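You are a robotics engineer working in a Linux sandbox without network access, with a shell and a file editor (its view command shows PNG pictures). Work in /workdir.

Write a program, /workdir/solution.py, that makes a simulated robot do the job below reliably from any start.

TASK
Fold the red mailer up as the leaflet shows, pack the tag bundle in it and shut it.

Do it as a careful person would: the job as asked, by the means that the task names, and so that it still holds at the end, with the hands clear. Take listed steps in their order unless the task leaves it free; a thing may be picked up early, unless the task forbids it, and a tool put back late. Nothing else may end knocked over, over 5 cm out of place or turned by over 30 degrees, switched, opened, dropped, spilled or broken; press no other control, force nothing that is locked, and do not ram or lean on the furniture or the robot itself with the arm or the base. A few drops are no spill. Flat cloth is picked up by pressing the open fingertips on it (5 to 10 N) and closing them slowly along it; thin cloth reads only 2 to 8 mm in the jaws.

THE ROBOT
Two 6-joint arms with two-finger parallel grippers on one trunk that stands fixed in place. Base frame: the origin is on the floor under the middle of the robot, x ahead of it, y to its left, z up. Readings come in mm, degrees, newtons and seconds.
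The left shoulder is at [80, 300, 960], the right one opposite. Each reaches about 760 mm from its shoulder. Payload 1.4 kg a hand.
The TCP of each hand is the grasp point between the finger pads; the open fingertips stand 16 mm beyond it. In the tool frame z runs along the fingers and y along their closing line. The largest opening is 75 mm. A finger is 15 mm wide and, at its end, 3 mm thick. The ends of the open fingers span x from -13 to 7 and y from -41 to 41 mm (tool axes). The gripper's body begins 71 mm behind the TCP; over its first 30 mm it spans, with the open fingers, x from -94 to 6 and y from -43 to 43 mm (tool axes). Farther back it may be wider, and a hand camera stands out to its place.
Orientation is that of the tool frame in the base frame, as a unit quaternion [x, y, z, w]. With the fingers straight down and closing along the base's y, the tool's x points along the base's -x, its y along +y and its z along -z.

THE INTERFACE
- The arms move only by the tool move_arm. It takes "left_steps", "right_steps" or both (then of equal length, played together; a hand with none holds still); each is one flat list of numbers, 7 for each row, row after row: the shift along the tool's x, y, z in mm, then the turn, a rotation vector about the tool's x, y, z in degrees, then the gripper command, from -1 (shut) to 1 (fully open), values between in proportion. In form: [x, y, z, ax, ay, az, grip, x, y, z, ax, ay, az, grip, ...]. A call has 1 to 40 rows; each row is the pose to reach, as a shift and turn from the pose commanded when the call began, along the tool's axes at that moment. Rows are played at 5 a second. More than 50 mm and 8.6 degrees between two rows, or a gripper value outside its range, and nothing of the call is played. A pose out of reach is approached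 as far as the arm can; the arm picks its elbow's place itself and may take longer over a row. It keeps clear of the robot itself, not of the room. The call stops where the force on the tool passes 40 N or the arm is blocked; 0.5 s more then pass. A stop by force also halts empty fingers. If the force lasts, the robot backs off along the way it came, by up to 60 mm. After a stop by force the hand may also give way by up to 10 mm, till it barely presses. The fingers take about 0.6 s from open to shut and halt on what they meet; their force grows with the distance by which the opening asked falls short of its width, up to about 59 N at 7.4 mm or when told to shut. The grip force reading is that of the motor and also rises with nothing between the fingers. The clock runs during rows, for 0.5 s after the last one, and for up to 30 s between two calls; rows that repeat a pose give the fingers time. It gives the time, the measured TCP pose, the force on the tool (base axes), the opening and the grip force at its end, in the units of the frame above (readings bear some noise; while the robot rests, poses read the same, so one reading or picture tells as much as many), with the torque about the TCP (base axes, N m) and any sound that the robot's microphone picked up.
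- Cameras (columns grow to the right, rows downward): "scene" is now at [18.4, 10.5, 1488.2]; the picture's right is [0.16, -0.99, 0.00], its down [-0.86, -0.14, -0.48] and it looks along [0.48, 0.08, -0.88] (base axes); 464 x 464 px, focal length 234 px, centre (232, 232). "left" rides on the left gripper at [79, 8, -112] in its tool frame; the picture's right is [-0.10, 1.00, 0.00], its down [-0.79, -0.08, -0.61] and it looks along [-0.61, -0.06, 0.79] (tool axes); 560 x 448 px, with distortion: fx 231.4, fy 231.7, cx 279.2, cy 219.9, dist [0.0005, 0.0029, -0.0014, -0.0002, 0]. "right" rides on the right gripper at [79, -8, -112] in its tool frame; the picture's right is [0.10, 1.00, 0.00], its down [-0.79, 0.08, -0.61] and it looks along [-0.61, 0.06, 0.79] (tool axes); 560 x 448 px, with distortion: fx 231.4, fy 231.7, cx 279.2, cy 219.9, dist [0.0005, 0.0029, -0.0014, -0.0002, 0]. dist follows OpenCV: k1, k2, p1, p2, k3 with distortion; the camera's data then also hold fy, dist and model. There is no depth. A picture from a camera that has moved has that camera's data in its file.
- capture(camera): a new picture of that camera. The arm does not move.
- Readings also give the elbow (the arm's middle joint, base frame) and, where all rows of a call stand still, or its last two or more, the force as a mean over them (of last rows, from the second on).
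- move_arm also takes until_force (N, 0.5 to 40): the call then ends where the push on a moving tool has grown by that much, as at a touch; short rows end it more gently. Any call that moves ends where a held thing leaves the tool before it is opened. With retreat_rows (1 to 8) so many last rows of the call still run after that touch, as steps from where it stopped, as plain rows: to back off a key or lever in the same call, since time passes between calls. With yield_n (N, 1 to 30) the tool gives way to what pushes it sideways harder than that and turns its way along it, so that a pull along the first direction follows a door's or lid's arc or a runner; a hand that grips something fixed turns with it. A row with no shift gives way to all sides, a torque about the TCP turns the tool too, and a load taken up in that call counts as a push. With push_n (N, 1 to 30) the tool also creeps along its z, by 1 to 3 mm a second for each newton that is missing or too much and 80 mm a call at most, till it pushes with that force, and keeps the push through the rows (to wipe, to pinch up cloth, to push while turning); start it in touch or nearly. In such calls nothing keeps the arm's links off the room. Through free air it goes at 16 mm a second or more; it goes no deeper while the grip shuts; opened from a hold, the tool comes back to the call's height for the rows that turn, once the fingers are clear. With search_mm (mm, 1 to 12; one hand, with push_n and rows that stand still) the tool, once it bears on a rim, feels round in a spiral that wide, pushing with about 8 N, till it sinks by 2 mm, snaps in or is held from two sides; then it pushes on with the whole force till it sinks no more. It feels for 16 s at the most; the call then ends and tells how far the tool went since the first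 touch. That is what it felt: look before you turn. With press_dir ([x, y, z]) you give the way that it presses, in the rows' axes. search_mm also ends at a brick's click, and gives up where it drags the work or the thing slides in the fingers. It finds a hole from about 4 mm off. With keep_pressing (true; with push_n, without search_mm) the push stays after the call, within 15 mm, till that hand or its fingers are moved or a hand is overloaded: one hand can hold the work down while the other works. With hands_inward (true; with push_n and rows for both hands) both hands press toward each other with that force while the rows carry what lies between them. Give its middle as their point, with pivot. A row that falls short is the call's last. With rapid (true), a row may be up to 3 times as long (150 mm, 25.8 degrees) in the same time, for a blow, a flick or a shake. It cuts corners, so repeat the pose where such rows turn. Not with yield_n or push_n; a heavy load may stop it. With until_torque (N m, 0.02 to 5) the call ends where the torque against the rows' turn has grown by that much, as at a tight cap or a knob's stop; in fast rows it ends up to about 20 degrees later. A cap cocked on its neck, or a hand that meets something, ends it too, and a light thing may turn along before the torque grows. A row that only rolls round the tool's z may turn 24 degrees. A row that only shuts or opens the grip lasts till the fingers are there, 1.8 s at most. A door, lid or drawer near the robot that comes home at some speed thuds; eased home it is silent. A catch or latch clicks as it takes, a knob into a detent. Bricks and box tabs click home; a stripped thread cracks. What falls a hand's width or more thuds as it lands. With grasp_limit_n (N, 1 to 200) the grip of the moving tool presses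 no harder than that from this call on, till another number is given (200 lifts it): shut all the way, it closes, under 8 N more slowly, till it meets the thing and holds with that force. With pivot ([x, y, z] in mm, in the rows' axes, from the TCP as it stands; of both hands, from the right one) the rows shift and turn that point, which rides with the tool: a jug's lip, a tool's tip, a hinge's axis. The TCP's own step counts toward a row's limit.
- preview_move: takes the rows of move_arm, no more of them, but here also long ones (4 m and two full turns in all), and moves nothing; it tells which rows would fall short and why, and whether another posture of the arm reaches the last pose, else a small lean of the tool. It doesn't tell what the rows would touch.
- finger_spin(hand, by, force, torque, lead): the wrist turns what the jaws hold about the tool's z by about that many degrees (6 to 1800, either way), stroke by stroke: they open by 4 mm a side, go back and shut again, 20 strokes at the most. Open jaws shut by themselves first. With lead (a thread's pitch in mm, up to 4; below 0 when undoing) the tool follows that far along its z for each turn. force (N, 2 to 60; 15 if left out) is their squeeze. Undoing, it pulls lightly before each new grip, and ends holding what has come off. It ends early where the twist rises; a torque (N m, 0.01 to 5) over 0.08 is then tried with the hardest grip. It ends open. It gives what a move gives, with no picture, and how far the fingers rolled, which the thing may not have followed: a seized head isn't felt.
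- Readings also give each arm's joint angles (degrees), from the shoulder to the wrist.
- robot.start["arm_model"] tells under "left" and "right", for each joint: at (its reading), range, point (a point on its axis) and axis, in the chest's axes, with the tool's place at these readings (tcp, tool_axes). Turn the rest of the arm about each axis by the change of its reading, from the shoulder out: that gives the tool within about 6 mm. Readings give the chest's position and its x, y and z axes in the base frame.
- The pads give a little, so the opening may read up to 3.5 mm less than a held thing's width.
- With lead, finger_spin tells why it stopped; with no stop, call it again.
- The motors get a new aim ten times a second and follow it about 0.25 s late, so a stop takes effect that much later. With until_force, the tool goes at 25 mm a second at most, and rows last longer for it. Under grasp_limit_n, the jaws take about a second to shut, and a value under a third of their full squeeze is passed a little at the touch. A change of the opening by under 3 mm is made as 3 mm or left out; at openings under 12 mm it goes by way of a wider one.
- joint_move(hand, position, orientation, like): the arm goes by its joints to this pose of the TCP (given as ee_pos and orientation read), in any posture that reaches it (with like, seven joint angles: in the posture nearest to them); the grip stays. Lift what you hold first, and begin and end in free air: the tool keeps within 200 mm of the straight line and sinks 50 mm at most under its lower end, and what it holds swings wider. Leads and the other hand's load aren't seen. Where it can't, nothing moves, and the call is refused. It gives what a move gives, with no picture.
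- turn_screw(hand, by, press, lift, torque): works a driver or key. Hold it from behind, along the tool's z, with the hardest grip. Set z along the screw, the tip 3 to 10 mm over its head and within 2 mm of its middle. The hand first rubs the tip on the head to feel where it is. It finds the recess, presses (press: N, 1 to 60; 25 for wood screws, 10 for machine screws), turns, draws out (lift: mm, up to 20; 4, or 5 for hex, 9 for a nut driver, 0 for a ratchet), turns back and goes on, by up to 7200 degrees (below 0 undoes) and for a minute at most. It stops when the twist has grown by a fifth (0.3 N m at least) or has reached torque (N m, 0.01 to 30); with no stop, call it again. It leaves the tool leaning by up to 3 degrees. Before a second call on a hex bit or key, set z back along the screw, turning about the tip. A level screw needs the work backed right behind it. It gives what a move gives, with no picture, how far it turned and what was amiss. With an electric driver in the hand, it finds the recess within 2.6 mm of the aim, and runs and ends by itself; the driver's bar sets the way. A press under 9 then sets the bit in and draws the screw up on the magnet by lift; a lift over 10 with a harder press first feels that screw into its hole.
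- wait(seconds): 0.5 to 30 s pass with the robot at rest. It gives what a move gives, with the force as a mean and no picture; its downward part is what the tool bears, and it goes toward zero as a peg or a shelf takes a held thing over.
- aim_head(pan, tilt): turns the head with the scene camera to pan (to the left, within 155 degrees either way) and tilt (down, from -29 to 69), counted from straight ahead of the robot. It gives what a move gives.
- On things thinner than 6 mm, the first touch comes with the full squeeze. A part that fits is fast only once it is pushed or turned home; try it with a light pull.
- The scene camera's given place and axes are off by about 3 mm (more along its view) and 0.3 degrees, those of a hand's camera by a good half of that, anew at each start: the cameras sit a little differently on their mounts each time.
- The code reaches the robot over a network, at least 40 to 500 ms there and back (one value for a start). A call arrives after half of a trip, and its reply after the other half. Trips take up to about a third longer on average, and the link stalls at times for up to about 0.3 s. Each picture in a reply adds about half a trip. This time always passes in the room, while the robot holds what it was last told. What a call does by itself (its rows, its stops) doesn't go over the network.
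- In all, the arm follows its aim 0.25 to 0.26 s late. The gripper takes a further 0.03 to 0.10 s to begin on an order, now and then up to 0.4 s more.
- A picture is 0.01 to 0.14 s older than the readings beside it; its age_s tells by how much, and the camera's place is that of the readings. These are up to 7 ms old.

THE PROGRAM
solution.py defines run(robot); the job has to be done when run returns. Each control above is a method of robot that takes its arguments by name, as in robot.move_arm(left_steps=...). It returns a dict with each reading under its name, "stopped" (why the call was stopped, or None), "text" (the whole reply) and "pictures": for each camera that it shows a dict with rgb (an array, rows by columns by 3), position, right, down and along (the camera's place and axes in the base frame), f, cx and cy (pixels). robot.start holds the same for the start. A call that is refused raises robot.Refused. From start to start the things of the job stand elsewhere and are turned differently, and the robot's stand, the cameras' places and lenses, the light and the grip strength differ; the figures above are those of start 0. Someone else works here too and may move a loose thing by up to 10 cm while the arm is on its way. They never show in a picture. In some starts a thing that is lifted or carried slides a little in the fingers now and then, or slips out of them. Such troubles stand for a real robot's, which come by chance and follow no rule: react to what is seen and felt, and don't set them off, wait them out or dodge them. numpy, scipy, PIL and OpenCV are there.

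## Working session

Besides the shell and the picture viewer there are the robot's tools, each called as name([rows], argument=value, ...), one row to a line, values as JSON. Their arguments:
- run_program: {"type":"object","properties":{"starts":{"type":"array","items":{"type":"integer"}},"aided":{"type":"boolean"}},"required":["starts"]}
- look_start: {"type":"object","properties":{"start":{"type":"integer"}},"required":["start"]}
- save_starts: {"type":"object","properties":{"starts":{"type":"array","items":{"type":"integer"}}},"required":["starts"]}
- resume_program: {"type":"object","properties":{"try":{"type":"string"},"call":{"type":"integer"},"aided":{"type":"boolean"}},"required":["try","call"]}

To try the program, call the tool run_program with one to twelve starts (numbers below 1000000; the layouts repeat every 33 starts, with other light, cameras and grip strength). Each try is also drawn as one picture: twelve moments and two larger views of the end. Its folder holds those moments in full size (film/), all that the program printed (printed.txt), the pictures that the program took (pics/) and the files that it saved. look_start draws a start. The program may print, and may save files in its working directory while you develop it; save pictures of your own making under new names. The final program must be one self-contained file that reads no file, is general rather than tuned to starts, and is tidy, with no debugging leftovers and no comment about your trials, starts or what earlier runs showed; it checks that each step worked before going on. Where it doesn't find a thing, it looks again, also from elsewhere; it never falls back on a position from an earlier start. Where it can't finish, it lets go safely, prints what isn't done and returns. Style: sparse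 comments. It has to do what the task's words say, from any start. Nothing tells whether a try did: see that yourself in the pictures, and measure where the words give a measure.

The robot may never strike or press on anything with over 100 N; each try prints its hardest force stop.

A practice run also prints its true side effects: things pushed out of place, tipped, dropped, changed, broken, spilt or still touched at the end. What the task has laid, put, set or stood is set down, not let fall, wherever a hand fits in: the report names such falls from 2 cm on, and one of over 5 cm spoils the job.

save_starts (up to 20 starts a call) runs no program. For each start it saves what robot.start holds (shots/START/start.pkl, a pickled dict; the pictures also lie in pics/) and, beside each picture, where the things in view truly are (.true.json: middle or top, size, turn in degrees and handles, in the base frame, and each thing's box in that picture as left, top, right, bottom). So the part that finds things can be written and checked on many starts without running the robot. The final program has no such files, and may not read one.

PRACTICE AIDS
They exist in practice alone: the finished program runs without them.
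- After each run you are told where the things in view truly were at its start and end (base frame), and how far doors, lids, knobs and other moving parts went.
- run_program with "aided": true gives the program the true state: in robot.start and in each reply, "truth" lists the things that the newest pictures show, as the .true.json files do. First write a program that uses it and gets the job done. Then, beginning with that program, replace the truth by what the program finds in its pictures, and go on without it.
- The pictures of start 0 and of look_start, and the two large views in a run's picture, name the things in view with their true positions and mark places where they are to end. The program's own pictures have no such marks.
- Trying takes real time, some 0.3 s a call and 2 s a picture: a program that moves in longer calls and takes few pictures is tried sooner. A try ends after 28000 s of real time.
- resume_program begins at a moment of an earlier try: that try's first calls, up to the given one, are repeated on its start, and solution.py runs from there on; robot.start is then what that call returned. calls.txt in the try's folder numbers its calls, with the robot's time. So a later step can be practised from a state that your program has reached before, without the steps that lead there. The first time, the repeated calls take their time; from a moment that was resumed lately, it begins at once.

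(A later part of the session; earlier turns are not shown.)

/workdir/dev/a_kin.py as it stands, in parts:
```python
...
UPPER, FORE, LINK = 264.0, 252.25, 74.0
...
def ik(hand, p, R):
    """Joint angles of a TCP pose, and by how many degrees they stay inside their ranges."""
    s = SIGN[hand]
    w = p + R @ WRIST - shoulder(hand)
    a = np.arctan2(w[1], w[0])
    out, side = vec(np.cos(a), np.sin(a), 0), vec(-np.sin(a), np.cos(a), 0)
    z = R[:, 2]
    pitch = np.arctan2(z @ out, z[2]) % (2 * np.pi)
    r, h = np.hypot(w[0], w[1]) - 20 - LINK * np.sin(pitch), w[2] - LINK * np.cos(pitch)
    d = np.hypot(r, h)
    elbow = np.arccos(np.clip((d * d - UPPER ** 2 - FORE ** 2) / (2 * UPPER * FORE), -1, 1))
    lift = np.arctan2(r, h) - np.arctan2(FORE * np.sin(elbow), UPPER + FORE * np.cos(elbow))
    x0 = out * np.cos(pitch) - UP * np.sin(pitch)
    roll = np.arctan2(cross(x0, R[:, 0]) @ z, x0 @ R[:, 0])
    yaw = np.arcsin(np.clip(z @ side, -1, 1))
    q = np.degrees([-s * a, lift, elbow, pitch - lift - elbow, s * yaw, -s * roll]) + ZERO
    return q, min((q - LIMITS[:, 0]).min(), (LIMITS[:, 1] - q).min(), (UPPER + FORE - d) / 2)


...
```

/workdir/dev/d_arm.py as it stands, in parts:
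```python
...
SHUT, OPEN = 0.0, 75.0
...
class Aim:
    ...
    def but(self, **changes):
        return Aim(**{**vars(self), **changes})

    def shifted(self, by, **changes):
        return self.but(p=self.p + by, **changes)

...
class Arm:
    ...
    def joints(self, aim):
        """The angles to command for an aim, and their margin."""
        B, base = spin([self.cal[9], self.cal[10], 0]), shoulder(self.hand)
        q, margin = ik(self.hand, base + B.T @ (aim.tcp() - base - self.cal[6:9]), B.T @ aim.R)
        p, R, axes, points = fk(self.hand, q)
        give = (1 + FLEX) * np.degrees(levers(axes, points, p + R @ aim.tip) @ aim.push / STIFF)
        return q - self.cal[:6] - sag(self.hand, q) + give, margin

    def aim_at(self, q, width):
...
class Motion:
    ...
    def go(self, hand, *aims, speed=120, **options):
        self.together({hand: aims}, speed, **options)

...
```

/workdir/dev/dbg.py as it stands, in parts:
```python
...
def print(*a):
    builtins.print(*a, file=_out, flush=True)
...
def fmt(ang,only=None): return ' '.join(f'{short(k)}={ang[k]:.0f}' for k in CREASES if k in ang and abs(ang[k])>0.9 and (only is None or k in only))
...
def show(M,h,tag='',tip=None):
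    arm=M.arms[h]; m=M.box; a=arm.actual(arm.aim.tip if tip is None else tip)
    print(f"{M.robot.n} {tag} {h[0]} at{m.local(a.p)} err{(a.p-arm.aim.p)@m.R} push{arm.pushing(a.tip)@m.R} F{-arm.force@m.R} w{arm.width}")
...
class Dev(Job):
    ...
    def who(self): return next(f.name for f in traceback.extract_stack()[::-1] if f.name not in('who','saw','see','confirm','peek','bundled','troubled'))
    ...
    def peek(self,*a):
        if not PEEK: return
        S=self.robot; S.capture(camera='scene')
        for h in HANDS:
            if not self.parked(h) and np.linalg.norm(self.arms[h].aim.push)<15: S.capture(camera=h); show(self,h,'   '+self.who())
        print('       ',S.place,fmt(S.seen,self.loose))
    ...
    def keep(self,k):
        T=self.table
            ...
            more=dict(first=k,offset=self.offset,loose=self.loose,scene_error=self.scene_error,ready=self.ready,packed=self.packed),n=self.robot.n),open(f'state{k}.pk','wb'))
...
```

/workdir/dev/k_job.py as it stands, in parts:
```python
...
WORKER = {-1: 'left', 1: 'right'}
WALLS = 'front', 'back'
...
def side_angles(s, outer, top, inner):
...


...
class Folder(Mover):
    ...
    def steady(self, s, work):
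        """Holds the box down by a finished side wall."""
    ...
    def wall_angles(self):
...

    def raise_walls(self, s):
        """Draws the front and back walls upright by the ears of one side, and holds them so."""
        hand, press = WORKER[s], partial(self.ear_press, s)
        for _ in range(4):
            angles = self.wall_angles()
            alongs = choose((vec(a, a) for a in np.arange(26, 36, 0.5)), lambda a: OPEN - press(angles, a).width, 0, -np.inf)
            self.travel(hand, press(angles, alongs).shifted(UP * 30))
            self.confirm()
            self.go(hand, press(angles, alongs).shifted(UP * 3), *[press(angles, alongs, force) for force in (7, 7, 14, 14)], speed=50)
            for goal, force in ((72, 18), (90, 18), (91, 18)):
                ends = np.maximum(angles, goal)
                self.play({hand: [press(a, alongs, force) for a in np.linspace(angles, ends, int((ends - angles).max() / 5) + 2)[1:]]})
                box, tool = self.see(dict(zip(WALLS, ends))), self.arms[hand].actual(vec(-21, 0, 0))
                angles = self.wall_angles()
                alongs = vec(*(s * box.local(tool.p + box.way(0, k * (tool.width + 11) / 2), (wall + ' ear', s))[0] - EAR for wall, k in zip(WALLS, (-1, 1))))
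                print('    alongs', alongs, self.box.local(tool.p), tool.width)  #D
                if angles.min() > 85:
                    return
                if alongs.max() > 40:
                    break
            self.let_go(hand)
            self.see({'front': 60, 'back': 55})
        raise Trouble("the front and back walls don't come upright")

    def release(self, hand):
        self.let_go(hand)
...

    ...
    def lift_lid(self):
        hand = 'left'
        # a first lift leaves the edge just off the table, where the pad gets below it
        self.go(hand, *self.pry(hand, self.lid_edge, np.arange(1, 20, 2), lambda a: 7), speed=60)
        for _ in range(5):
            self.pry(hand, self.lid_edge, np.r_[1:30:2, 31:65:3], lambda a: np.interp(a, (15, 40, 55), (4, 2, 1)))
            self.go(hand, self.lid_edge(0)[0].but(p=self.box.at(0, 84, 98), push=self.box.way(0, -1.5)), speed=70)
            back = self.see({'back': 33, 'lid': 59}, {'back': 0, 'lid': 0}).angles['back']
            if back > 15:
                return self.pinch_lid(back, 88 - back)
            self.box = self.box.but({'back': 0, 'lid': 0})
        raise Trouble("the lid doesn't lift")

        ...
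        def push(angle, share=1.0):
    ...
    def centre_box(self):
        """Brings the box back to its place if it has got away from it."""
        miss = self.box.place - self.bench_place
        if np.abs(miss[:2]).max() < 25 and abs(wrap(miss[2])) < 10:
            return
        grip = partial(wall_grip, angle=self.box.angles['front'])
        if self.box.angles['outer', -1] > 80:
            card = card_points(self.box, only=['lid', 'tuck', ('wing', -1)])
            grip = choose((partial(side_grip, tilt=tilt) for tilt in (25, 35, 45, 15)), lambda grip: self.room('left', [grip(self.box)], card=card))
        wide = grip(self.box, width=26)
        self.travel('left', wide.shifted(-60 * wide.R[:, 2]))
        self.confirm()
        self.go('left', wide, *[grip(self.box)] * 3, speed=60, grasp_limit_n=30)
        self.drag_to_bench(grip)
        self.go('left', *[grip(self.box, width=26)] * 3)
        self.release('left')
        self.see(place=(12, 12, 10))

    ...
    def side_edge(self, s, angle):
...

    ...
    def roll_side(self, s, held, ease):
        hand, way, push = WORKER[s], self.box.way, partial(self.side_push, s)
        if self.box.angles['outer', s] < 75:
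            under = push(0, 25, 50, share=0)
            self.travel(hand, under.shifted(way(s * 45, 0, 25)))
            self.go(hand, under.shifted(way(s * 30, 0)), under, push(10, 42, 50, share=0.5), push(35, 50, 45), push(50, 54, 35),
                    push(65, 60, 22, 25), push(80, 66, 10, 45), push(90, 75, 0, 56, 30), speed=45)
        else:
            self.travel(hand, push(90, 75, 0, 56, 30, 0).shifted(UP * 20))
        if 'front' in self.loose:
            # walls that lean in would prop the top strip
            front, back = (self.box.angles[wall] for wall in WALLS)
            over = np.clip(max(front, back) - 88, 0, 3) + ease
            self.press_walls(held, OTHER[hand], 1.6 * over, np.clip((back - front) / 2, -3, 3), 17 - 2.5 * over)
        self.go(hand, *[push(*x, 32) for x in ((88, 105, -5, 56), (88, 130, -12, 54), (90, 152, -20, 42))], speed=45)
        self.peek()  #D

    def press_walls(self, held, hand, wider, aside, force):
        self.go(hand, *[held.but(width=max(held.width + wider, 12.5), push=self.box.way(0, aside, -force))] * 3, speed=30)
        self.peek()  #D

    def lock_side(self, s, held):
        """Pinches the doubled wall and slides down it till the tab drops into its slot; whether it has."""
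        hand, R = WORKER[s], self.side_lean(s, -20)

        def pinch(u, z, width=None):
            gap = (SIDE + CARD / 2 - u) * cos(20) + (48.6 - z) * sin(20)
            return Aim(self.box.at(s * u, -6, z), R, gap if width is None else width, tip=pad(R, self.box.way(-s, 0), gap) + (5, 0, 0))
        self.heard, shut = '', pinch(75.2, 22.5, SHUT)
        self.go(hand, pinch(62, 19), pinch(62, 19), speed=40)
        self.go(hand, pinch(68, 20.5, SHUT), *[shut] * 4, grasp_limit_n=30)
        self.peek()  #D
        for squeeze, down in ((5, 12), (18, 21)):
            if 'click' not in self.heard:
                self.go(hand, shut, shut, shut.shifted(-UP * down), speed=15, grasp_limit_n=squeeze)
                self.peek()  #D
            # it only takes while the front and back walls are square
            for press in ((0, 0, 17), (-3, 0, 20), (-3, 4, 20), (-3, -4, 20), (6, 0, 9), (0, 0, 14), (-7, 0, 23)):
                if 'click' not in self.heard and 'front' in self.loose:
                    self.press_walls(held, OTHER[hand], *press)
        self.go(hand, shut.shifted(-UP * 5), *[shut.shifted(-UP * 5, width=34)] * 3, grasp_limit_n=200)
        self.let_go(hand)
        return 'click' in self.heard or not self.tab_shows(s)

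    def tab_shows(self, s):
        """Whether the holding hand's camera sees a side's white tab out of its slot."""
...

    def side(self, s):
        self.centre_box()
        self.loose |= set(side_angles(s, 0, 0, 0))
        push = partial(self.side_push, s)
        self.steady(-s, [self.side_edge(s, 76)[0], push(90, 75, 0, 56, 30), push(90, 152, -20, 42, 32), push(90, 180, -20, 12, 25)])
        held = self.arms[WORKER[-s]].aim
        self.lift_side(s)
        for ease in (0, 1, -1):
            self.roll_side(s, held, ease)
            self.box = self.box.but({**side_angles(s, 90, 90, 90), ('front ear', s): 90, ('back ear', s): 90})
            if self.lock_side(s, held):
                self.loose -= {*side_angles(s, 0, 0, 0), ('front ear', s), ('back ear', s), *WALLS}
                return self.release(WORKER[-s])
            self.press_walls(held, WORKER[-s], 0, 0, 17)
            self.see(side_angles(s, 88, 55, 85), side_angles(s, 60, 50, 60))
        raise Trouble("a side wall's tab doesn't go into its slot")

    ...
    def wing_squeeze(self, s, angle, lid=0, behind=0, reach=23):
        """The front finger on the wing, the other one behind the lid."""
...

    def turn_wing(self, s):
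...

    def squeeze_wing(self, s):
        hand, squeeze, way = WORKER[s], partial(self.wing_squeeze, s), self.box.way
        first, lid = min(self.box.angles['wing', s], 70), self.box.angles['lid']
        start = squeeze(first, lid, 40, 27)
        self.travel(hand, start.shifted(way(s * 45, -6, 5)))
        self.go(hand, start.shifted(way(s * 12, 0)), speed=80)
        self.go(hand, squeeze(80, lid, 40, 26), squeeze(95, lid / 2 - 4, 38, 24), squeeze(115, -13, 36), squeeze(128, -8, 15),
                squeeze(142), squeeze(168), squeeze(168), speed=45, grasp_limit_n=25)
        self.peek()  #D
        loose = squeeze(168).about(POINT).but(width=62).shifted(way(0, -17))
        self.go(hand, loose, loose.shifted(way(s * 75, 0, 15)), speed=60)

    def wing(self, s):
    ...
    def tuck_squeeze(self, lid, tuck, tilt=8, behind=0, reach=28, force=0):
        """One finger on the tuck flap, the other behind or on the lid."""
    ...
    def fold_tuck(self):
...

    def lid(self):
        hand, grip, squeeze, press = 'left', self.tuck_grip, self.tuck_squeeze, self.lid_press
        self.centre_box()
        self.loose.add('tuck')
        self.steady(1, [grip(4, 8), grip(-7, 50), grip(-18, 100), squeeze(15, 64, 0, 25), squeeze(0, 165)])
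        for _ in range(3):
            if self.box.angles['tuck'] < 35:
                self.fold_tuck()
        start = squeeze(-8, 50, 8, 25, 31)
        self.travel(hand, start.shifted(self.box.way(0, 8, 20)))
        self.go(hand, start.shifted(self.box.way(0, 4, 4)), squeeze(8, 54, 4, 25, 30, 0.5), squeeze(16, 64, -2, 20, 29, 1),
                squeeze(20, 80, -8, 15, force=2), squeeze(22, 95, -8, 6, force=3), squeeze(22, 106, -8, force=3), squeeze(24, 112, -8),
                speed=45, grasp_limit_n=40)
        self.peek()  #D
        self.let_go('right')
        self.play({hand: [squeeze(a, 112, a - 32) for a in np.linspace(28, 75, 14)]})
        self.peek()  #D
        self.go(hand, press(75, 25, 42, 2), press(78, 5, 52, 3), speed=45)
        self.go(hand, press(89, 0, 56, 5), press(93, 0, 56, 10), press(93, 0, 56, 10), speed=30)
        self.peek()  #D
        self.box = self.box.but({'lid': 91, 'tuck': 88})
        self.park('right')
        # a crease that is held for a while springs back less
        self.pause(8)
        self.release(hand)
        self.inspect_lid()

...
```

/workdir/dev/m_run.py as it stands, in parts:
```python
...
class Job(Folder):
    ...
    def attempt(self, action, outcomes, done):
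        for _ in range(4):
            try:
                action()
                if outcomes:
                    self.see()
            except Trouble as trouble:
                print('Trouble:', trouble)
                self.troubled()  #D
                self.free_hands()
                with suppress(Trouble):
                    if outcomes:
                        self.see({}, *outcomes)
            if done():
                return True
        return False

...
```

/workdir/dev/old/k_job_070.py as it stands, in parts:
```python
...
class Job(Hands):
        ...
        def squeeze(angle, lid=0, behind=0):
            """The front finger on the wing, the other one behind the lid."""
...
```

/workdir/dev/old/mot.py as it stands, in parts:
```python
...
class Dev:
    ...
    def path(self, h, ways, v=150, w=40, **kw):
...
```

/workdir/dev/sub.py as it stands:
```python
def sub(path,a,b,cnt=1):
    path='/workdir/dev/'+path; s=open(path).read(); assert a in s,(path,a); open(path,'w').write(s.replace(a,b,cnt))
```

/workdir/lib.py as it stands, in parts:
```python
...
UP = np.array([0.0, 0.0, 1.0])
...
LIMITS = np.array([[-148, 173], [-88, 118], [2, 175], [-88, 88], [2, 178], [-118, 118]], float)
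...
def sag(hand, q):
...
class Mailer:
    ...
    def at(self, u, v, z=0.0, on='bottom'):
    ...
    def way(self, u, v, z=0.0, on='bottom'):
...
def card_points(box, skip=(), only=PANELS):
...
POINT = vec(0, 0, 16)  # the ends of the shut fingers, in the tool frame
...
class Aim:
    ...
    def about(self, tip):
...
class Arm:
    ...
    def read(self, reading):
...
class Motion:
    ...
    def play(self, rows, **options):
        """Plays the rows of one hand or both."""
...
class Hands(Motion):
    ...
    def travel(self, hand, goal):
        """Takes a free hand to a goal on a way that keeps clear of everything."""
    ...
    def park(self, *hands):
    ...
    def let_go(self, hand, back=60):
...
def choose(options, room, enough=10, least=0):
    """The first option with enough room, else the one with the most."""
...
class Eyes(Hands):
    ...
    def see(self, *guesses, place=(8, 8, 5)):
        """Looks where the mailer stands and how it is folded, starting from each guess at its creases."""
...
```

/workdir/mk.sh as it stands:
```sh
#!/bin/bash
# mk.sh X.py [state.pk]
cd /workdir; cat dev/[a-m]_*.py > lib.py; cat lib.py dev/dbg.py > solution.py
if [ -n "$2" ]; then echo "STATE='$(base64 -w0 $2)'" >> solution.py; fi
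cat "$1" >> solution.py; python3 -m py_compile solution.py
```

```bash
cd /workdir && python3 - <<'EOF'
import sys; sys.path.insert(0,'dev')
from sub import sub
sub('k_job.py','''        self.steady(-s, [self.side_edge(s, 76)[0], push(90, 75, 0, 56, 30), push(90, 152, -20, 42, 32), push(90, 180, -20, 12, 25)])
''','''        if 'front' in self.loose:
            self.raise_walls(-s)
        else:
            self.steady(-s, [self.side_edge(s, 76)[0], push(90, 75, 0, 56, 30), push(90, 152, -20, 42, 32), push(90, 180, -20, 12, 25)])
''')
sub('k_job.py','max(held.width + wider, 12.5)','max(held.width + wider, SHUT)')
sub('k_job.py','''        for _ in range(4):
            angles = self.wall_angles()''','''        for _ in range(5):
            angles = self.wall_angles()''')
sub('k_job.py','''                if angles.min() > 85:
                    return
                if alongs.max() > 40:
                    break
            self.let_go(hand)
            self.see({'front': 60, 'back': 55})
''','''                if angles.min() > 85 or alongs.max() > 40:
                    break
            if angles.min() > 85 and alongs.max() < 33:
                return
            # the fingers have slid along the ears; the walls now rest steeper, which gives a better hold
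            self.let_go(hand)
            self.see({'front': 66, 'back': 64})
''')
sub('k_job.py','''        self.go(hand, shut.shifted(-UP * 5), *[shut.shifted(-UP * 5, width=34)] * 3, grasp_limit_n=200)
        self.let_go(hand)
        return 'click' in self.heard or not self.tab_shows(s)
''','''        self.go(hand, shut.shifted(-UP * 5), *[shut.shifted(-UP * 5, width=34)] * 3, grasp_limit_n=200)
        self.go(hand, shut.shifted(UP * 35, width=34), shut.shifted(self.box.way(s * 25, 0, 60), width=34), speed=90)
        return 'click' in self.heard
''')
sub('k_job.py','''            self.box = self.box.but({**side_angles(s, 90, 90, 90), ('front ear', s): 90, ('back ear', s): 90})
            if self.lock_side(s, held):
                self.loose -= {*side_angles(s, 0, 0, 0), ('front ear', s), ('back ear', s), *WALLS}
                return self.release(WORKER[-s])
            self.press_walls(held, WORKER[-s], 0, 0, 17)
            self.see(side_angles(s, 88, 55, 85), side_angles(s, 60, 50, 60))
''','''            self.box = self.box.but(done)
            if not self.lock_side(s, held):
                self.press_walls(held, WORKER[-s], 0, 0, 17)
                tab = self.tab_shows(s)
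                if self.see({}, side_angles(s, 88, 55, 85), side_angles(s, 60, 50, 60)).angles['outer', s] < 84 or tab:
                    continue
            self.box, self.loose = self.box.but(done), self.loose - set(done)
            return self.release(WORKER[-s])
''')
sub('k_job.py','''        held = self.arms[WORKER[-s]].aim
''','''        held = self.arms[WORKER[-s]].aim
        done = dict.fromkeys([*side_angles(s, 0, 0, 0), ('front ear', s), ('back ear', s), *WALLS], 90)
''')
sub('d_arm.py','''        return q - self.cal[:6] - sag(self.hand, q) + give, margin
''','''        q = q - self.cal[:6] - sag(self.hand, q) + give
        return q, min(margin + 1, (q - LIMITS[:, 0]).min(), (LIMITS[:, 1] - q).min())
''')
EOF
grep -n "ik(" dev/[a-m]_*.py | cut -c1-170; for r in 094_start4 094_start14 094_start17 094_start6 094_start13; do echo "## $r"; sed -n '/^== 8/,$p' runs/$r/out.txt | cut -c1-150 | head -24; done
```

```text
dev/a_kin.py:75:def ik(hand, p, R):
dev/d_arm.py:48:        self.q = ik(self.hand, np.array(reading[self.hand + '_ee_pos'], float), R)[0]
dev/d_arm.py:61:        q, margin = ik(self.hand, base + B.T @ (aim.tcp() - base - self.cal[6:9]), B.T @ aim.R)
dev/f_hands.py:21:        roll = ik(hand, p - R @ POINT, R)[0][5]
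## 094_start4
== 8 right wing call 306 t=546 cpu=22
 309 steady sl [415.  73. -90.] e[1.1 0.6 0.1] 0.88/375 lid=-19 Ri=90/83 Rw=-1?
 313 steady sl [415.  73. -90.] e[ 1.1 -0.2  0.1] 0.86/318 lid=-19 Ri=90/83 Rw=-3?
 323 wing slr [416.  72. -90.] e[ 1.1 -1.3  0. ] 0.77/602 lid=-9 Ri=90/83 Rw=67
 330 wing slr [415.  73. -90.] e[ 1.  -0.7  0.2] 0.88/515 lid=-8 Ri=90/83 Rw=79
 334 attempt s [415.  73. -90.] e[ 1.2 -0.6  0.1] 0.93/309 lid=-7?
== 9 left wing call 334 t=601 cpu=24
 337 steady sr [415.  75. -90.] e[0.8 1.8 0.4] 0.87/383 lid=-7 Lw=-2? Ri=90/83
 341 steady sr [416.  74. -89.] e[-0.   0.5  0.1] 0.83/349 lid=-11 Lw=-3? Ri=90/83
 351 wing slr [416.  75. -89.] e[ 0.5  1.8 -0.1] 0.84/569 lid=-9 Lw=65 Ri=90/83
 358 wing slr [416.  75. -89.] e[ 0.4  1.3 -0. ] 0.84/522 lid=-8 Lw=73 Ri=90/83
 365 wing slr [416.  75. -89.] e[0.9 1.4 0.1] 0.85/522 lid=-8 Lw=77 Ri=90/83
 372 wing slr [416.  75. -89.] e[0.8 1.2 0.1] 0.88/539 lid=-8 Lw=86 Ri=90/83
 376 attempt s [416.  73. -89.] e[ 1.  -0.2 -0. ] 0.93/298 lid=-9?
== 10 shutting the lid call 376 t=673 cpu=27
 379 steady sr [416.  74. -89.] e[ 0.8 -0.1  0.1] 0.92/395 lid=-10 tuck=2 Ri=90/83
 383 steady sr [416.  74. -88.] e[ 0.3 -0.3  0.1] 0.90/378 lid=-11 tuck=2 Ri=90/83
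 390 fold_tuck slr [415.  73. -88.] e[-0.5 -0.9 -0.1] 0.86/406 lid=-6 tuck=5/46 Ri=90/83
 397 fold_tuck slr [416.  73. -88.] e[-0.1 -0.6 -0.1] 0.86/407 lid=-8 tuck=12/48 Ri=90/83
 404 fold_tuck slr [415.  73. -88.] e[-0.5 -0.3 -0.1] 0.86/428 lid=-6 tuck=51 Ri=90/83
 415 inspect_lid s [408.  74. -85.] e[ 0.8 -0.4  0.2] 0.87/271 lid=91? tuck=88?
 418 inspect_lid sr [408.  73. -86.] e[ 1.3 -1.8 -0.1] 0.89/520 lid=89 tuck=84 Ri=90/83 Rw=79/89
 420 attempt s [407.  74. -85.] e[ 0.3 -0.3  0.2] 0.86/269 
The mailer is packed and shut.
## 094_start14
== 8 right wing call 286 t=570 cpu=20
 289 steady sl [416.  76. -89.] e[ 0.4 -0.2  0. ] 0.96/397 lid=-19 Rw=1?
 293 steady sl [416.  76. -89.] e[ 0.9 -0.3  0. ] 0.96/373 lid=-19 Rw=-1?
 303 wing slr [417.  76. -89.] e[ 1.5 -0.3 -0.1] 0.88/624 lid=-8 Rw=68
 310 wing slr [417.  77. -89.] e[ 1.2  0.5 -0.4] 0.91/550 lid=-8 Rw=86
 314 attempt s [416.  76. -89.] e[ 0.9  0.2 -0.2] 0.97/320 lid=-8?
== 9 left wing call 314 t=631 cpu=22
 317 steady sr [415.  76. -89.] e[-0.5 -0.2 -0.1] 0.96/417 lid=-7 Lw=0?
 321 steady sr [416.  76. -89.] e[ 0.3 -0.5 -0. ] 0.95/413 lid=-8 Lw=0?
 331 wing slr [418.  78. -89.] e[2.2 1.6 0. ] 0.97/638 lid=-9 Lw=67
 338 wing slr [418.  77. -89.] e[1.8 0.9 0.2] 0.96/556 lid=-8 Lw=87
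 342 attempt s [417.  76. -89.] e[ 1.1 -0.1  0.2] 0.98/311 lid=-8?
== 10 shutting the lid call 342 t=692 cpu=24
 345 steady sr [416.  76. -89.] e[-0.4 -0.3  0. ] 0.97/419 lid=-8 tuck=1
 349 steady sr [416.  76. -89.] e[ 0.2 -0.4  0.3] 0.97/408 lid=-8 tuck=1
 356 fold_tuck slr [417.  76. -89.] e[ 1.  -0.4 -0.1] 0.93/477 lid=-4 tuck=46
 367 inspect_lid s [406.  76. -88.] e[ 1.8 -0.3  0.2] 0.91/284 lid=91? tuck=88?
 370 inspect_lid sr [406.  76. -88.] e[ 0.9 -0.7 -0.3] 0.95/543 lid=89 tuck=85
 372 attempt s [405.  76. -88.] e[ 0.8 -0.4  0.3] 0.91/286 
The mailer is packed and shut.
== end call 372 t=770 cpu=25
## 094_start17
== 8 right wing call 323 t=581 cpu=23
 326 steady sl [412. 105. -90.] e[ 0.7 -0.7 -0.1] 0.95/425 lid=-19 Ri=90/84 Rw=1?
 330 steady sl [412. 105. -90.] e[ 0.9 -0.9  0. ] 0.90/342 lid=-20 Ri=90/84 Rw=1?
 340 wing slr [413. 105. -90.] e[ 1.4 -1.4 -0.2] 0.77/642 lid=-9 Ri=90/84 Rw=67
 347 wing slr [413. 106. -90.] e[ 1.7 -0.4 -0.3] 0.89/556 lid=-8 Ri=90/84 Rw=83
 351 attempt s [412. 105. -89.] e[ 0.5 -1.1 -0.2] 0.94/311 lid=-8?
== 9 left wing call 351 t=640 cpu=25
 354 steady sr [413. 104. -90.] e[ 1.6 -2.  -0.3] 0.92/395 lid=-8 Lw=0? Ri=90/84
 358 steady sr [412. 105. -89.] e[ 0.6 -1.5 -0.1] 0.93/388 lid=-9 Lw=0? Ri=90/84
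 368 wing slr [412. 106. -89.] e[0.7 0.1 0.1] 0.90/569 lid=-7 Lw=67 Ri=90/84
 375 wing slr [412. 106. -89.] e[0.8 0.1 0.2] 0.94/546 lid=-8 Lw=74 Ri=90/84
 382 wing slr [412. 106. -89.] e[1.3 0.1 0.3] 0.93/533 lid=-8 Lw=87 Ri=90/84
 386 attempt s [411. 105. -89.] e[ 0.7 -1.   0. ] 0.96/326 lid=-8?
== 10 shutting the lid call 386 t=710 cpu=27
 389 steady sr [412. 104. -89.] e[ 1.8 -1.6 -0.1] 0.95/394 lid=-8 tuck=1 Ri=90/84
 393 steady sr [411. 104. -89.] e[ 0.5 -1.2  0.2] 0.94/373 lid=-8 tuck=1 Ri=90/84
 400 fold_tuck slr [411. 105. -89.] e[ 0.4 -1.2 -0.2] 0.86/447 lid=-5 tuck=50 Ri=90/84
 411 inspect_lid s [401. 106. -85.] e[ 0.8 -1.1 -0.4] 0.88/272 lid=91? tuck=88?
 414 inspect_lid sr [402. 105. -86.] e[ 1.9 -2.  -0.2] 0.89/514 lid=89 tuck=85 Ri=90/84 Rw=83/89
 416 attempt s [401. 106. -85.] e[-0.1 -1.  -0.4] 0.87/271 
The mailer is packed and shut.
== end call 416 t=784 cpu=29
## 094_start6
== 8 right wing call 306 t=624 cpu=25
 309 steady sl [411.  76. -90.] e[ 0.4 -0.3 -0.1] 0.96/402 lid=-20 Rw=-0?
 313 steady sl [411.  76. -90.] e[ 0.6 -0.2 -0.1] 0.91/348 lid=-21 Rw=1?
 323 wing slr [412.  75. -90.] e[ 1.7 -0.1 -0.1] 0.83/674 lid=-9 Rw=66
 330 wing slr [413.  75. -90.] e[ 1.9 -0.6 -0.2] 0.90/538 lid=-8 Rw=79
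 334 attempt s [411.  75. -90.] e[ 0.6 -0.1 -0.5] 0.98/319 lid=-8?
== 9 left wing call 334 t=685 cpu=27
 337 steady sr [412.  77. -90.] e[ 0.9  0.9 -0.1] 0.85/375 lid=-7 Lw=-3?
 341 steady sr [412.  76. -90.] e[ 0.5  0.1 -0.1] 0.93/387 lid=-11 Lw=-2?
 351 wing slr [412.  77. -90.] e[0.5 0.9 0. ] 0.96/612 lid=-9 Lw=67
 358 wing slr [412.  76. -90.] e[0.  0.3 0. ] 0.96/527 lid=-8 Lw=82
 362 attempt s [412.  76. -90.] e[-0.1 -0.2 -0.2] 0.98/312 lid=-8?
== 10 shutting the lid call 362 t=748 cpu=29
 365 steady sr [412.  75. -90.] e[ 0.3 -0.6  0. ] 0.96/407 lid=-9 tuck=1
 369 steady sr [412.  76. -90.] e[ 0.1 -0.2 -0.1] 0.97/404 lid=-10 tuck=3
 376 fold_tuck slr [412.  75. -90.] e[ 0.4 -0.3  0. ] 0.91/412 lid=-4 tuck=45
 387 inspect_lid s [432. 232. -77.] e[12.6  5.6  5.9] 0.62/195 back=81/89 lid=91/20 tuck=88/61 Lo=98/89 Li=90/83
 390 inspect_lid sr [420. 226. -83.] e[ 0.8 -0.4 -0.3] 0.97/680 lid=20 tuck=61 Li=90/83
 392 attempt s [420. 227. -83.] e[ 0.4  0.5 -0.3] 0.98/352 lid=17 tuck=61 Li=90/83
Trouble: no room for the hands
    392 choose:870 < centre_box:1598 < lid:1816 < attempt:1907 [ 45.4 610.9 557.9 497.8  84.1 186.4 103.5 -17.6 241.5]
 393 attempt s [430. 233. -83.] e[9.8 6.1 0.1] 0.68/220 back=77/89 lid=105/20 tuck=55/61 Li=90/83
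 396 centre_box sl [425. 217. -82.] e[0.5 2.6 0.2] 0.81/475 back=81/89 lid=114/22 tuck=70 Li=90/83
Trouble: the mailer has been moved
## 094_start13
== 8 right wing call 284 t=500 cpu=20
 287 steady sl [420.  75. -87.] e[1.1 0.7 0.2] 0.98/351 lid=-18 Lt=90/83 Rw=-0?
 291 steady sl [420.  75. -87.] e[1.4 0.7 0.2] 0.94/325 lid=-18 Rw=-2?
 301 wing slr [420.  73. -87.] e[ 1.9 -0.4  0.1] 0.81/613 lid=-9 Rw=67
 308 wing slr [421.  73. -87.] e[ 2.2 -0.2  0.3] 0.92/519 lid=-9 Rw=75
 315 wing slr [420.  74. -87.] e[2.  0.  0.2] 0.93/522 lid=-9 Rw=76
 322 wing slr [421.  73. -87.] e[ 2.5 -0.6  0. ] 0.93/521 lid=-9 Rw=79
 326 attempt s [420.  74. -87.] e[1.3 0.9 0.2] 0.97/321 lid=-8?
== 9 left wing call 326 t=571 cpu=23
 329 steady sr [420.  76. -86.] e[1.  2.2 0.5] 0.88/391 lid=-7 Lw=-2?
 333 steady sr [420.  75. -86.] e[0.6 1.2 0.3] 0.86/360 lid=-11 Lw=-3?
 343 wing slr [421.  76. -86.] e[1.5 2.1 0.2] 0.91/593 lid=-9 Lw=66
 350 wing slr [421.  77. -86.] e[1.6 2.6 0.2] 0.88/498 lid=-8 Lw=88
 354 attempt s [421.  76. -86.] e[ 1.2  1.  -0.2] 0.99/312 lid=-7?
== 10 shutting the lid call 354 t=627 cpu=25
 357 steady sr [420.  75. -86.] e[0.1 0.3 0.2] 0.97/424 lid=-7 tuck=1
 361 steady sr [420.  75. -86.] e[0.8 0.5 0.2] 0.95/403 lid=-8 tuck=2
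 368 fold_tuck slr [420.  74. -86.] e[ 0.7 -0.5  0. ] 0.95/443 lid=-7 tuck=47
 379 inspect_lid s [402.  77. -83.] e[43.2  5.1  0.3] 0.64/198 lid=91? tuck=88?
 382 inspect_lid sr [362.  71. -84.] e[ 2.7 -0.4 -0.1] 0.96/641 lid=7 tuck=60/80 Rt=90/97 Ri=90/83 Rw=78/62
 384 attempt s [361.  71. -84.] e[ 1.5 -0.2 -0.5] 0.95/304 lid=7? tuck=60?
Trouble: no room for the hands
    384 choose:870 < centre_box:1598 < lid:1816 < attempt:1907 [ 48.4 520.2 428.8 389.4  36.  152.  103.5 -18.2 330.4]
 385 attempt s [361.  71. -84.] e[ 1.4 -0.3 -0.4] 0.95/303 lid=7? tuck=60?
```

```bash
cd /workdir && python3 - <<'EOF'
import sys; sys.path.insert(0,'dev')
from sub import sub
sub('a_kin.py','''"""Joint angles of a TCP pose, and by how many degrees they stay inside their ranges."""''','''"""Joint angles of a TCP pose, and how far it is within the arm's length."""''')
sub('a_kin.py','''    return q, min((q - LIMITS[:, 0]).min(), (LIMITS[:, 1] - q).min(), (UPPER + FORE - d) / 2)''','''    return q, UPPER + FORE - d''')
sub('d_arm.py','''        q, margin = ik(self.hand, base''','''        q, slack = ik(self.hand, base''')
sub('d_arm.py','min(margin + 1, (q','min(slack / 2, (q')
sub('k_job.py','''                squeeze(142), squeeze(168), squeeze(168), speed=45, grasp_limit_n=25)
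''','''                squeeze(142), squeeze(168), squeeze(168), speed=45, grasp_limit_n=25)
        self.pause(dwell)
''')
sub('k_job.py','def squeeze_wing(self, s):','def squeeze_wing(self, s, dwell):')
sub('k_job.py','''        for _ in range(5):
            self.turn_wing(s) if self.box.angles[name] < 40 else self.squeeze_wing(s)
            if self.see(*({name: a, 'lid': -3} for a in (88, 62, 0))).angles[name] > 77:''','''        for dwell in (4, 4, 8, 12, 20, 20):
            self.turn_wing(s) if self.box.angles[name] < 40 else self.squeeze_wing(s, dwell)
            # a wing that stands out more would jam on the side wall
            if self.see(*({name: a, 'lid': -3} for a in (88, 62, 0))).angles[name] > 84.5:''')
EOF
cat > dev/x3.py <<'EOF'
USE_TRUTH=False; ONCE=True; PEEK=False
_p=Dev.pause
def pause(M,t):
    if M.who()=='pause':
        h='left' if M.step==9 else 'right'; show(M,h,'before'); _p(M,t); show(M,h,'after'); M.robot.capture(camera=h); print('      ',fmt(M.robot.seen,M.loose),M.arms[h].aim.width)
Dev.pause=pause
STOP=9
EOF
./mk.sh dev/x3.py runs/094_start13/state8.pk
```

```text
(no output)
```

resume_program(try="094_start13", call=284, aided=true)

```text
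start 13: the program ran to its end; ended at 617 s after 60 calls; force stops 0; side effects: none; picture: runs/098_start13/film.png
truly, at the start (base frame, mm): red mailer middle [482.0, 44.0, 741.0], turned -93.0 degrees; tag bundle middle [500.0, -129.0, 753.0], turned -62.0 degrees; red mailer inside top [486.0, 44.0, 742.0], turned -93.0 degrees; red mailer left front ear middle [419.0, 145.0, 741.0], turned to -0.0 degrees (shut 90.0, open 0.0); red mailer right front ear middle [409.0, -50.0, 741.0], turned to -0.0 degrees (shut 90.0, open 0.0); red mailer right inner wall middle [474.0, -111.0, 741.0], turned to 0.0 degrees (shut 90.0, open 0.0); red mailer left outer wall middle [487.0, 149.0, 741.0], turned to -0.0 degrees (shut 90.0, open 0.0); red mailer left wall top middle [488.0, 174.0, 741.0], turned to -0.0 degrees (shut 90.0, open 0.0); red mailer front wall middle [413.0, 48.0, 741.0], turned to -0.0 degrees (shut 90.0, open 0.0); red mailer left inner wall middle [490.0, 200.0, 741.0], turned to -0.0 degrees (shut 90.0, open 0.0); red mailer right wall top middle [475.0, -86.0, 741.0], turned to -0.0 degrees (shut 90.0, open 0.0); red mailer right outer wall middle [477.0, -60.0, 741.0], turned to -0.0 degrees (shut 90.0, open 0.0); red mailer left back ear middle [554.0, 139.0, 741.0], turned to 0.0 degrees (shut 90.0, open 0.0); red mailer right back ear middle [545.0, -57.0, 741.0], turned to 0.0 degrees (shut 90.0, open 0.0); red mailer back wall middle [551.0, 41.0, 741.0], turned to 0.0 degrees (shut 90.0, open 0.0); red mailer left lid wing middle [626.0, 126.0, 741.0], turned to 0.0 degrees (shut 90.0, open 0.0)
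truly, at the end (base frame, mm): red mailer middle [425.0, 75.0, 741.0], turned -87.0 degrees; tag bundle middle [427.0, 89.0, 753.0], turned -88.0 degrees; red mailer inside top [429.0, 75.0, 742.0], turned -87.0 degrees; red mailer left wall top middle [421.0, 154.0, 788.0], turned to 92.3 degrees (shut 90.0, open 0.0); red mailer left lid wing middle [457.0, 148.0, 836.0], turned to 96.0 degrees (shut 90.0, open 0.0); red mailer left outer wall middle [421.0, 156.0, 765.0], turned to 89.4 degrees (shut 90.0, open 0.0); red mailer left inner wall middle [422.0, 151.0, 765.0], turned to 86.9 degrees (shut 90.0, open 0.0)
truly, parts that move: red mailer left front ear turns from 90 (shut) to 0 (open) degrees: -0 at the start, -1.3 to 99.2 on the way, 89.4 at the end; red mailer right front ear turns from 90 (shut) to 0 (open) degrees: -0 at the start, -1.3 to 90.2 on the way, 89.4 at the end; red mailer right inner wall turns from 90 (shut) to 0 (open) degrees: 0 at the start, 0 to 113.7 on the way, 84.5 at the end; red mailer left outer wall turns from 90 (shut) to 0 (open) degrees: -0 at the start, -0.1 to 90.6 on the way, 89.4 at the end; red mailer left wall top turns from 90 (shut) to 0 (open) degrees: -0 at the start, -0 to 101.6 on the way, 92.3 at the end; red mailer front wall turns from 90 (shut) to 0 (open) degrees: -0 at the start, -0 to 89.5 on the way, 89.5 at the end; red mailer left inner wall turns from 90 (shut) to 0 (open) degrees: -0 at the start, -0 to 112.9 on the way, 86.9 at the end; red mailer right wall top turns from 90 (shut) to 0 (open) degrees: -0 at the start, -0.1 to 100.1 on the way, 94.6 at the end
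```

```bash
cd /workdir && ./o | cut -c1-200
```

```text
runs/098_start13
== 8 right wing call 284 t=500 cpu=1
 287 steady sl [419.  74. -87.] e[0.7 0.3 0.2] 0.98/361 lid=-18 Lt=90/83 Rw=-0?
 290 steady sl [420.  75. -87.] e[1.5 0.8 0.2] 0.95/328 lid=-18 Rw=-2?
293 before r at[64.6 29.4 95.5] err[-0.8 -2.2 -0.4] push[ 0.8  2.4 -0.3] F[-5.8  2.8  0.9] w1.4
294 after r at[64.7 29.7 95.6] err[-0.7 -1.9 -0.3] push[ 0.8  2.1 -0. ] F[-2.3  2.1 -1.1] w1.4
       lid=-2 Rw=116 0.0
 301 wing slr [421.  73. -87.] e[ 2.1 -0.8  0.1] 0.83/594 lid=-10 Rw=67
304 before r at[52.5 40.2 98.2] err[ 2.4 -0.2 -1.7] push[-1.   0.4  0. ] F[ 0.2 -0.3  0.5] w17.0
305 after r at[52.3 40.8 98. ] err[ 2.2  0.4 -1.9] push[-0.3 -0.   0.2] F[ 1.1 -3.1 -0.3] w6.5
       lid=-2 Rw=169 6.364486969395469
 310 wing slr [421.  74. -87.] e[ 2.2 -0.6  0.1] 0.93/548 lid=-8 Rw=94
 314 attempt s [420.  75. -87.] e[1.3 1.4 0.2] 0.97/349 lid=-8?
== 9 left wing call 314 t=557 cpu=3
 317 steady sr [419.  75. -86.] e[0.  0.5 0.3] 0.94/421 lid=-8 Lw=-0?
 320 steady sr [420.  74. -87.] e[0.9 0.1 0.2] 0.95/411 lid=-9 Lw=-1?
323 before l at[-64.5  31.2  95.7] err[ 0.9 -0.4 -0.2] push[-0.2  0.1 -1. ] F[ 3.7  2.4 -1.9] w1.4
324 after l at[-64.4  31.3  95.7] err[ 1.  -0.3 -0.2] push[-0.1  0.  -1.2] F[ 2.6  3.2 -2.4] w1.4
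       Lw=116 0.0
 331 wing slr [421.  77. -87.] e[2.  2.9 0.1] 0.97/649 lid=-8 Lw=67
334 before l at[-50.7  39.1  97.8] err[-0.7 -1.3 -2.1] push[-0.8  0.4  2.1] F[ 1.5 -2.2 -0.6] w12.4
335 after l at[-50.9  40.1  97.6] err[-0.8 -0.4 -2.3] push[-1.2  0.2  2.3] F[0.1 2.6 0.2] w6.8
       lid=-2 Lw=166 6.364486969395537
 340 wing slr [421.  76. -87.] e[2.1 2.3 0.3] 0.97/540 lid=-8 Lw=95
 344 attempt s [420.  75. -87.] e[ 1.4  1.  -0. ] 0.97/337 lid=-7?
The mailer is packed and shut.
== end call 344 t=617 cpu=4
```

```bash
cd /workdir && python3 - <<'EOF'
import sys; sys.path.insert(0,'dev')
from sub import sub
sub('k_job.py','''                squeeze(142), squeeze(168), squeeze(168), speed=45, grasp_limit_n=25)
        self.pause(dwell)
''','''                squeeze(142), squeeze(most), squeeze(most), speed=45, grasp_limit_n=25)
        self.pause(4)
''')
sub('k_job.py','def squeeze_wing(self, s, dwell):','def squeeze_wing(self, s, most):')
sub('k_job.py','loose = squeeze(168).about','loose = squeeze(most).about')
sub('k_job.py','''        for dwell in (4, 4, 8, 12, 20, 20):
            self.turn_wing(s) if self.box.angles[name] < 40 else self.squeeze_wing(s, dwell)''','''        for most in (162, 162, 166, 170, 174):
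            self.turn_wing(s) if self.box.angles[name] < 40 else self.squeeze_wing(s, most)''')
src=open('dev/k_job.py').read()
a=src.index('    def lid(self):')
new='''    def bend_tuck(self):
        """Takes the tuck flap and the upright lid between the fingers, and bends the flap in."""
        hand, grip, squeeze = 'left', self.tuck_grip, self.tuck_squeeze
        self.centre_box()
        self.steady(1, [grip(4, 8), grip(-7, 50), grip(-18, 100), squeeze(15, 64, 0, 25), squeeze(0, 165)])
        for _ in range(3):
            if self.box.angles['tuck'] < 35:
                self.fold_tuck()
        start = squeeze(self.box.angles['lid'] - 3, 50, 8, 25, 31)
        self.travel(hand, start.shifted(self.box.way(0, 8, 20)))
        self.go(hand, start.shifted(self.box.way(0, 4, 4)), squeeze(8, 54, 4, 25, 30, 0.5), squeeze(16, 64, -2, 20, 29, 1),
                squeeze(20, 80, -8, 15, force=2), squeeze(22, 95, -8, 6, force=3), squeeze(22, 106, -8, force=3), squeeze(24, 112, -8),
                speed=45, grasp_limit_n=40)
        self.peek()  #D
        self.let_go('right')
        return 24

    def retake_tuck(self):
        """The same for a lid that stands half open."""
        lid, tuck = self.box.angles['lid'], min(self.box.angles['tuck'], 100)
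        start = self.tuck_squeeze(lid, tuck, lid - 40, 22, 30)
        self.travel('left', start.shifted(-45 * start.R[:, 2]))
        self.go('left', start.shifted(-3 * start.R[:, 2]), speed=45)
        self.go('left', *[self.tuck_squeeze(lid, a, lid - 40 + 8 * t, 10 - 10 * t) for t, a in zip((0, 0.5, 1, 1), (*np.linspace(tuck, 112, 3), 112))],
                speed=30, grasp_limit_n=40)
        self.pause(1)
        self.peek()  #D
        return lid

    def lid(self):
        hand, press = 'left', self.lid_press
        self.loose |= {'lid', 'tuck'}
        if self.box.angles['lid'] < 68:
            first = self.bend_tuck() if self.box.angles['lid'] < 12 else self.retake_tuck()
            self.play({hand: [self.tuck_squeeze(a, 112, a - 32) for a in np.linspace(first, 75, int(75 - first) // 4 + 2)[1:]]})
            self.peek()  #D
            self.go(hand, press(75, 25, 42, 2), speed=45)
        else:
            self.travel(hand, press(50, 5, 52, 0))
        self.go(hand, press(78, 5, 52, 3), speed=45)
        self.go(hand, press(89, 0, 56, 5), press(93, 0, 56, 10), press(93, 0, 56, 10), speed=30)
        self.peek()  #D
        self.box = self.box.but({'lid': 91, 'tuck': 88})
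        self.park('right')
        # a crease that is held for a while springs back less
        self.pause(8)
        self.let_go(hand, 110)
        self.inspect_lid()

    def inspect_lid(self):
        """Looks at the lid from above, then from the side."""
        outcomes = [{'lid': lid, 'tuck': tuck} for lid, tuck in ((90, 88), (72, 75), (50, 60), (15, 60))]
        box = self.see(*outcomes, place=(15, 15, 8))
        self.park()
        self.travel('right', self.wing_squeeze(1, 60, 0, 40).but(p=box.at(150, 0, 75)))
        if self.see(*outcomes).angles['lid'] > 84:
            self.loose -= {'lid', 'tuck'}
        self.park('right')
'''
open('dev/k_job.py','w').write(src[:a]+new)
sub('k_job.py','''            grip = choose((partial(side_grip, tilt=tilt) for tilt in (25, 35, 45, 15)), lambda grip: self.room('left', [grip(self.box)], card=card))
''','''            grip = choose((partial(side_grip, tilt=tilt) for tilt in (25, 35, 45, 15)), room, least=-np.inf)
            if room(grip) < 0:
                return
''')
sub('k_job.py','''        grip = partial(wall_grip, angle=self.box.angles['front'])
        if self.box.angles['outer', -1] > 80:
            card = card_points(self.box, only=['lid', 'tuck', ('wing', -1)])
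''','''
        def room(grip):
            return self.room('left', [grip(self.box)], card=card_points(self.box, only=['lid', 'tuck', ('wing', -1)]))
        grip = partial(wall_grip, angle=self.box.angles['front'])
        if self.box.angles['outer', -1] > 80:
''')
sub('m_run.py','''                action()
                if outcomes:
                    self.see()
''','''                action()
                if outcomes and 'tuck' not in self.loose:
                    self.see()
''')
EOF
cat > dev/x3.py <<'EOF'
USE_TRUTH=False; ONCE=True; PEEK=True
def main(M,S):
    M.loose|={'lid','tuck'}; M.bend_tuck()
    M.play({'left':[M.tuck_squeeze(a,112,a-32) for a in np.linspace(28,64,10)]}); M.pause(3); M.peek()
    a=M.arms['left'].aim; a=a.about(POINT).but(width=a.width+30); M.go('left',a,a,a); M.let_go('left',110); M.park('right'); M.inspect_lid()
    M.keep(20); print('state20 at',S.n)
    M.lid()
EOF
python3 - <<'EOF'
import pickle
print(open('/workdir/runs/098_start13/calls.txt').read()[-300:])
EOF
ls runs/098_start13/*.pk | head -30
```

```text
591.9 s capture
331 592.0 s capture
332 593.8 s move_arm
333 594.9 s move_arm
334 598.3 s move_arm
335 602.9 s wait
336 603.0 s capture
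337 605.6 s move_arm
338 605.7 s capture
339 605.8 s capture
340 605.9 s capture
341 608.6 s move_arm
342 612.1 s move_arm
343 616.7 s move_arm
344 616.8 s capture

runs/098_start13/see287.pk
runs/098_start13/see290.pk
runs/098_start13/see301.pk
runs/098_start13/see310.pk
runs/098_start13/see314.pk
runs/098_start13/see317.pk
runs/098_start13/see320.pk
runs/098_start13/see331.pk
runs/098_start13/see340.pk
runs/098_start13/see344.pk
runs/098_start13/state8.pk
runs/098_start13/state9.pk
```

```bash
cd /workdir && grep -n "def retake_tuck\|def bend_tuck\|most" dev/k_job.py | head -12; cat > dev/x3.py <<'EOF'
USE_TRUTH=False; ONCE=True; PEEK=True
def main(M,S):
    M.wing(-1); M.see(); M.keep(10); print('state10 at',S.n)
    M.loose|={'lid','tuck'}; M.bend_tuck()
    M.play({'left':[M.tuck_squeeze(a,112,a-32) for a in np.linspace(28,64,10)]}); M.pause(3); M.peek()
    a=M.arms['left'].aim; a=a.about(POINT).but(width=a.width+30); M.go('left',a,a,a); M.let_go('left',110); M.park('right'); M.inspect_lid()
    M.keep(20); print('state20 at',S.n)
    M.lid()
EOF
./mk.sh dev/x3.py runs/098_start13/state9.pk
```

```text
464:    def squeeze_wing(self, s, most):
471:                squeeze(142), squeeze(most), squeeze(most), speed=45, grasp_limit_n=25)
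474:        loose = squeeze(most).about(POINT).but(width=62).shifted(way(0, -17))
482:        for most in (162, 162, 166, 170, 174):
483:            self.turn_wing(s) if self.box.angles[name] < 40 else self.squeeze_wing(s, most)
518:    def bend_tuck(self):
535:    def retake_tuck(self):
```

resume_program(try="098_start13", call=314, aided=true)

```text
start 13: the program ran to its end; ended at 721 s after 86 calls; force stops 0; side effects: none; picture: runs/099_start13/film.png
truly, at the start (base frame, mm): red mailer middle [482.0, 44.0, 741.0], turned -93.0 degrees; tag bundle middle [500.0, -129.0, 753.0], turned -62.0 degrees; red mailer inside top [486.0, 44.0, 742.0], turned -93.0 degrees; red mailer left front ear middle [419.0, 145.0, 741.0], turned to -0.0 degrees (shut 90.0, open 0.0); red mailer right front ear middle [409.0, -50.0, 741.0], turned to -0.0 degrees (shut 90.0, open 0.0); red mailer right inner wall middle [474.0, -111.0, 741.0], turned to 0.0 degrees (shut 90.0, open 0.0); red mailer left outer wall middle [487.0, 149.0, 741.0], turned to -0.0 degrees (shut 90.0, open 0.0); red mailer left wall top middle [488.0, 174.0, 741.0], turned to -0.0 degrees (shut 90.0, open 0.0); red mailer front wall middle [413.0, 48.0, 741.0], turned to -0.0 degrees (shut 90.0, open 0.0); red mailer left inner wall middle [490.0, 200.0, 741.0], turned to -0.0 degrees (shut 90.0, open 0.0); red mailer right wall top middle [475.0, -86.0, 741.0], turned to -0.0 degrees (shut 90.0, open 0.0); red mailer right outer wall middle [477.0, -60.0, 741.0], turned to -0.0 degrees (shut 90.0, open 0.0); red mailer left back ear middle [554.0, 139.0, 741.0], turned to 0.0 degrees (shut 90.0, open 0.0); red mailer right back ear middle [545.0, -57.0, 741.0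], turned to 0.0 degrees (shut 90.0, open 0.0); red mailer back wall middle [551.0, 41.0, 741.0], turned to 0.0 degrees (shut 90.0, open 0.0); red mailer left lid wing middle [626.0, 126.0, 741.0], turned to 0.0 degrees (shut 90.0, open 0.0)
truly, at the end (base frame, mm): red mailer middle [424.0, 75.0, 741.0], turned -96.0 degrees; tag bundle middle [421.0, 90.0, 753.0], turned -97.0 degrees; red mailer left lid wing middle [429.0, 147.0, 801.0], turned to 92.5 degrees (shut 90.0, open 0.0); red mailer left wall top middle [432.0, 154.0, 788.0], turned to 92.2 degrees (shut 90.0, open 0.0); red mailer left outer wall middle [432.0, 156.0, 765.0], turned to 89.4 degrees (shut 90.0, open 0.0); red mailer left inner wall middle [432.0, 151.0, 765.0], turned to 86.9 degrees (shut 90.0, open 0.0)
truly, parts that move: red mailer left front ear turns from 90 (shut) to 0 (open) degrees: -0 at the start, -0 to 89.4 on the way, 89.4 at the end; red mailer right front ear turns from 90 (shut) to 0 (open) degrees: -0 at the start, -0 to 90 on the way, 89.4 at the end; red mailer right inner wall turns from 90 (shut) to 0 (open) degrees: 0 at the start, 0 to 84.5 on the way, 84.5 at the end; red mailer left outer wall turns from 90 (shut) to 0 (open) degrees: -0 at the start, -0 to 89.4 on the way, 89.4 at the end; red mailer left wall top turns from 90 (shut) to 0 (open) degrees: -0 at the start, -0 to 92.3 on the way, 92.2 at the end; red mailer front wall turns from 90 (shut) to 0 (open) degrees: -0 at the start, -0 to 91.7 on the way, 90.8 at the end; red mailer left inner wall turns from 90 (shut) to 0 (open) degrees: -0 at the start, -0 to 95.8 on the way, 86.9 at the end; red mailer right wall top turns from 90 (shut) to 0 (open) degrees: -0 at the start, -0 to 94.6 on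 the way, 94.5 at the end
```

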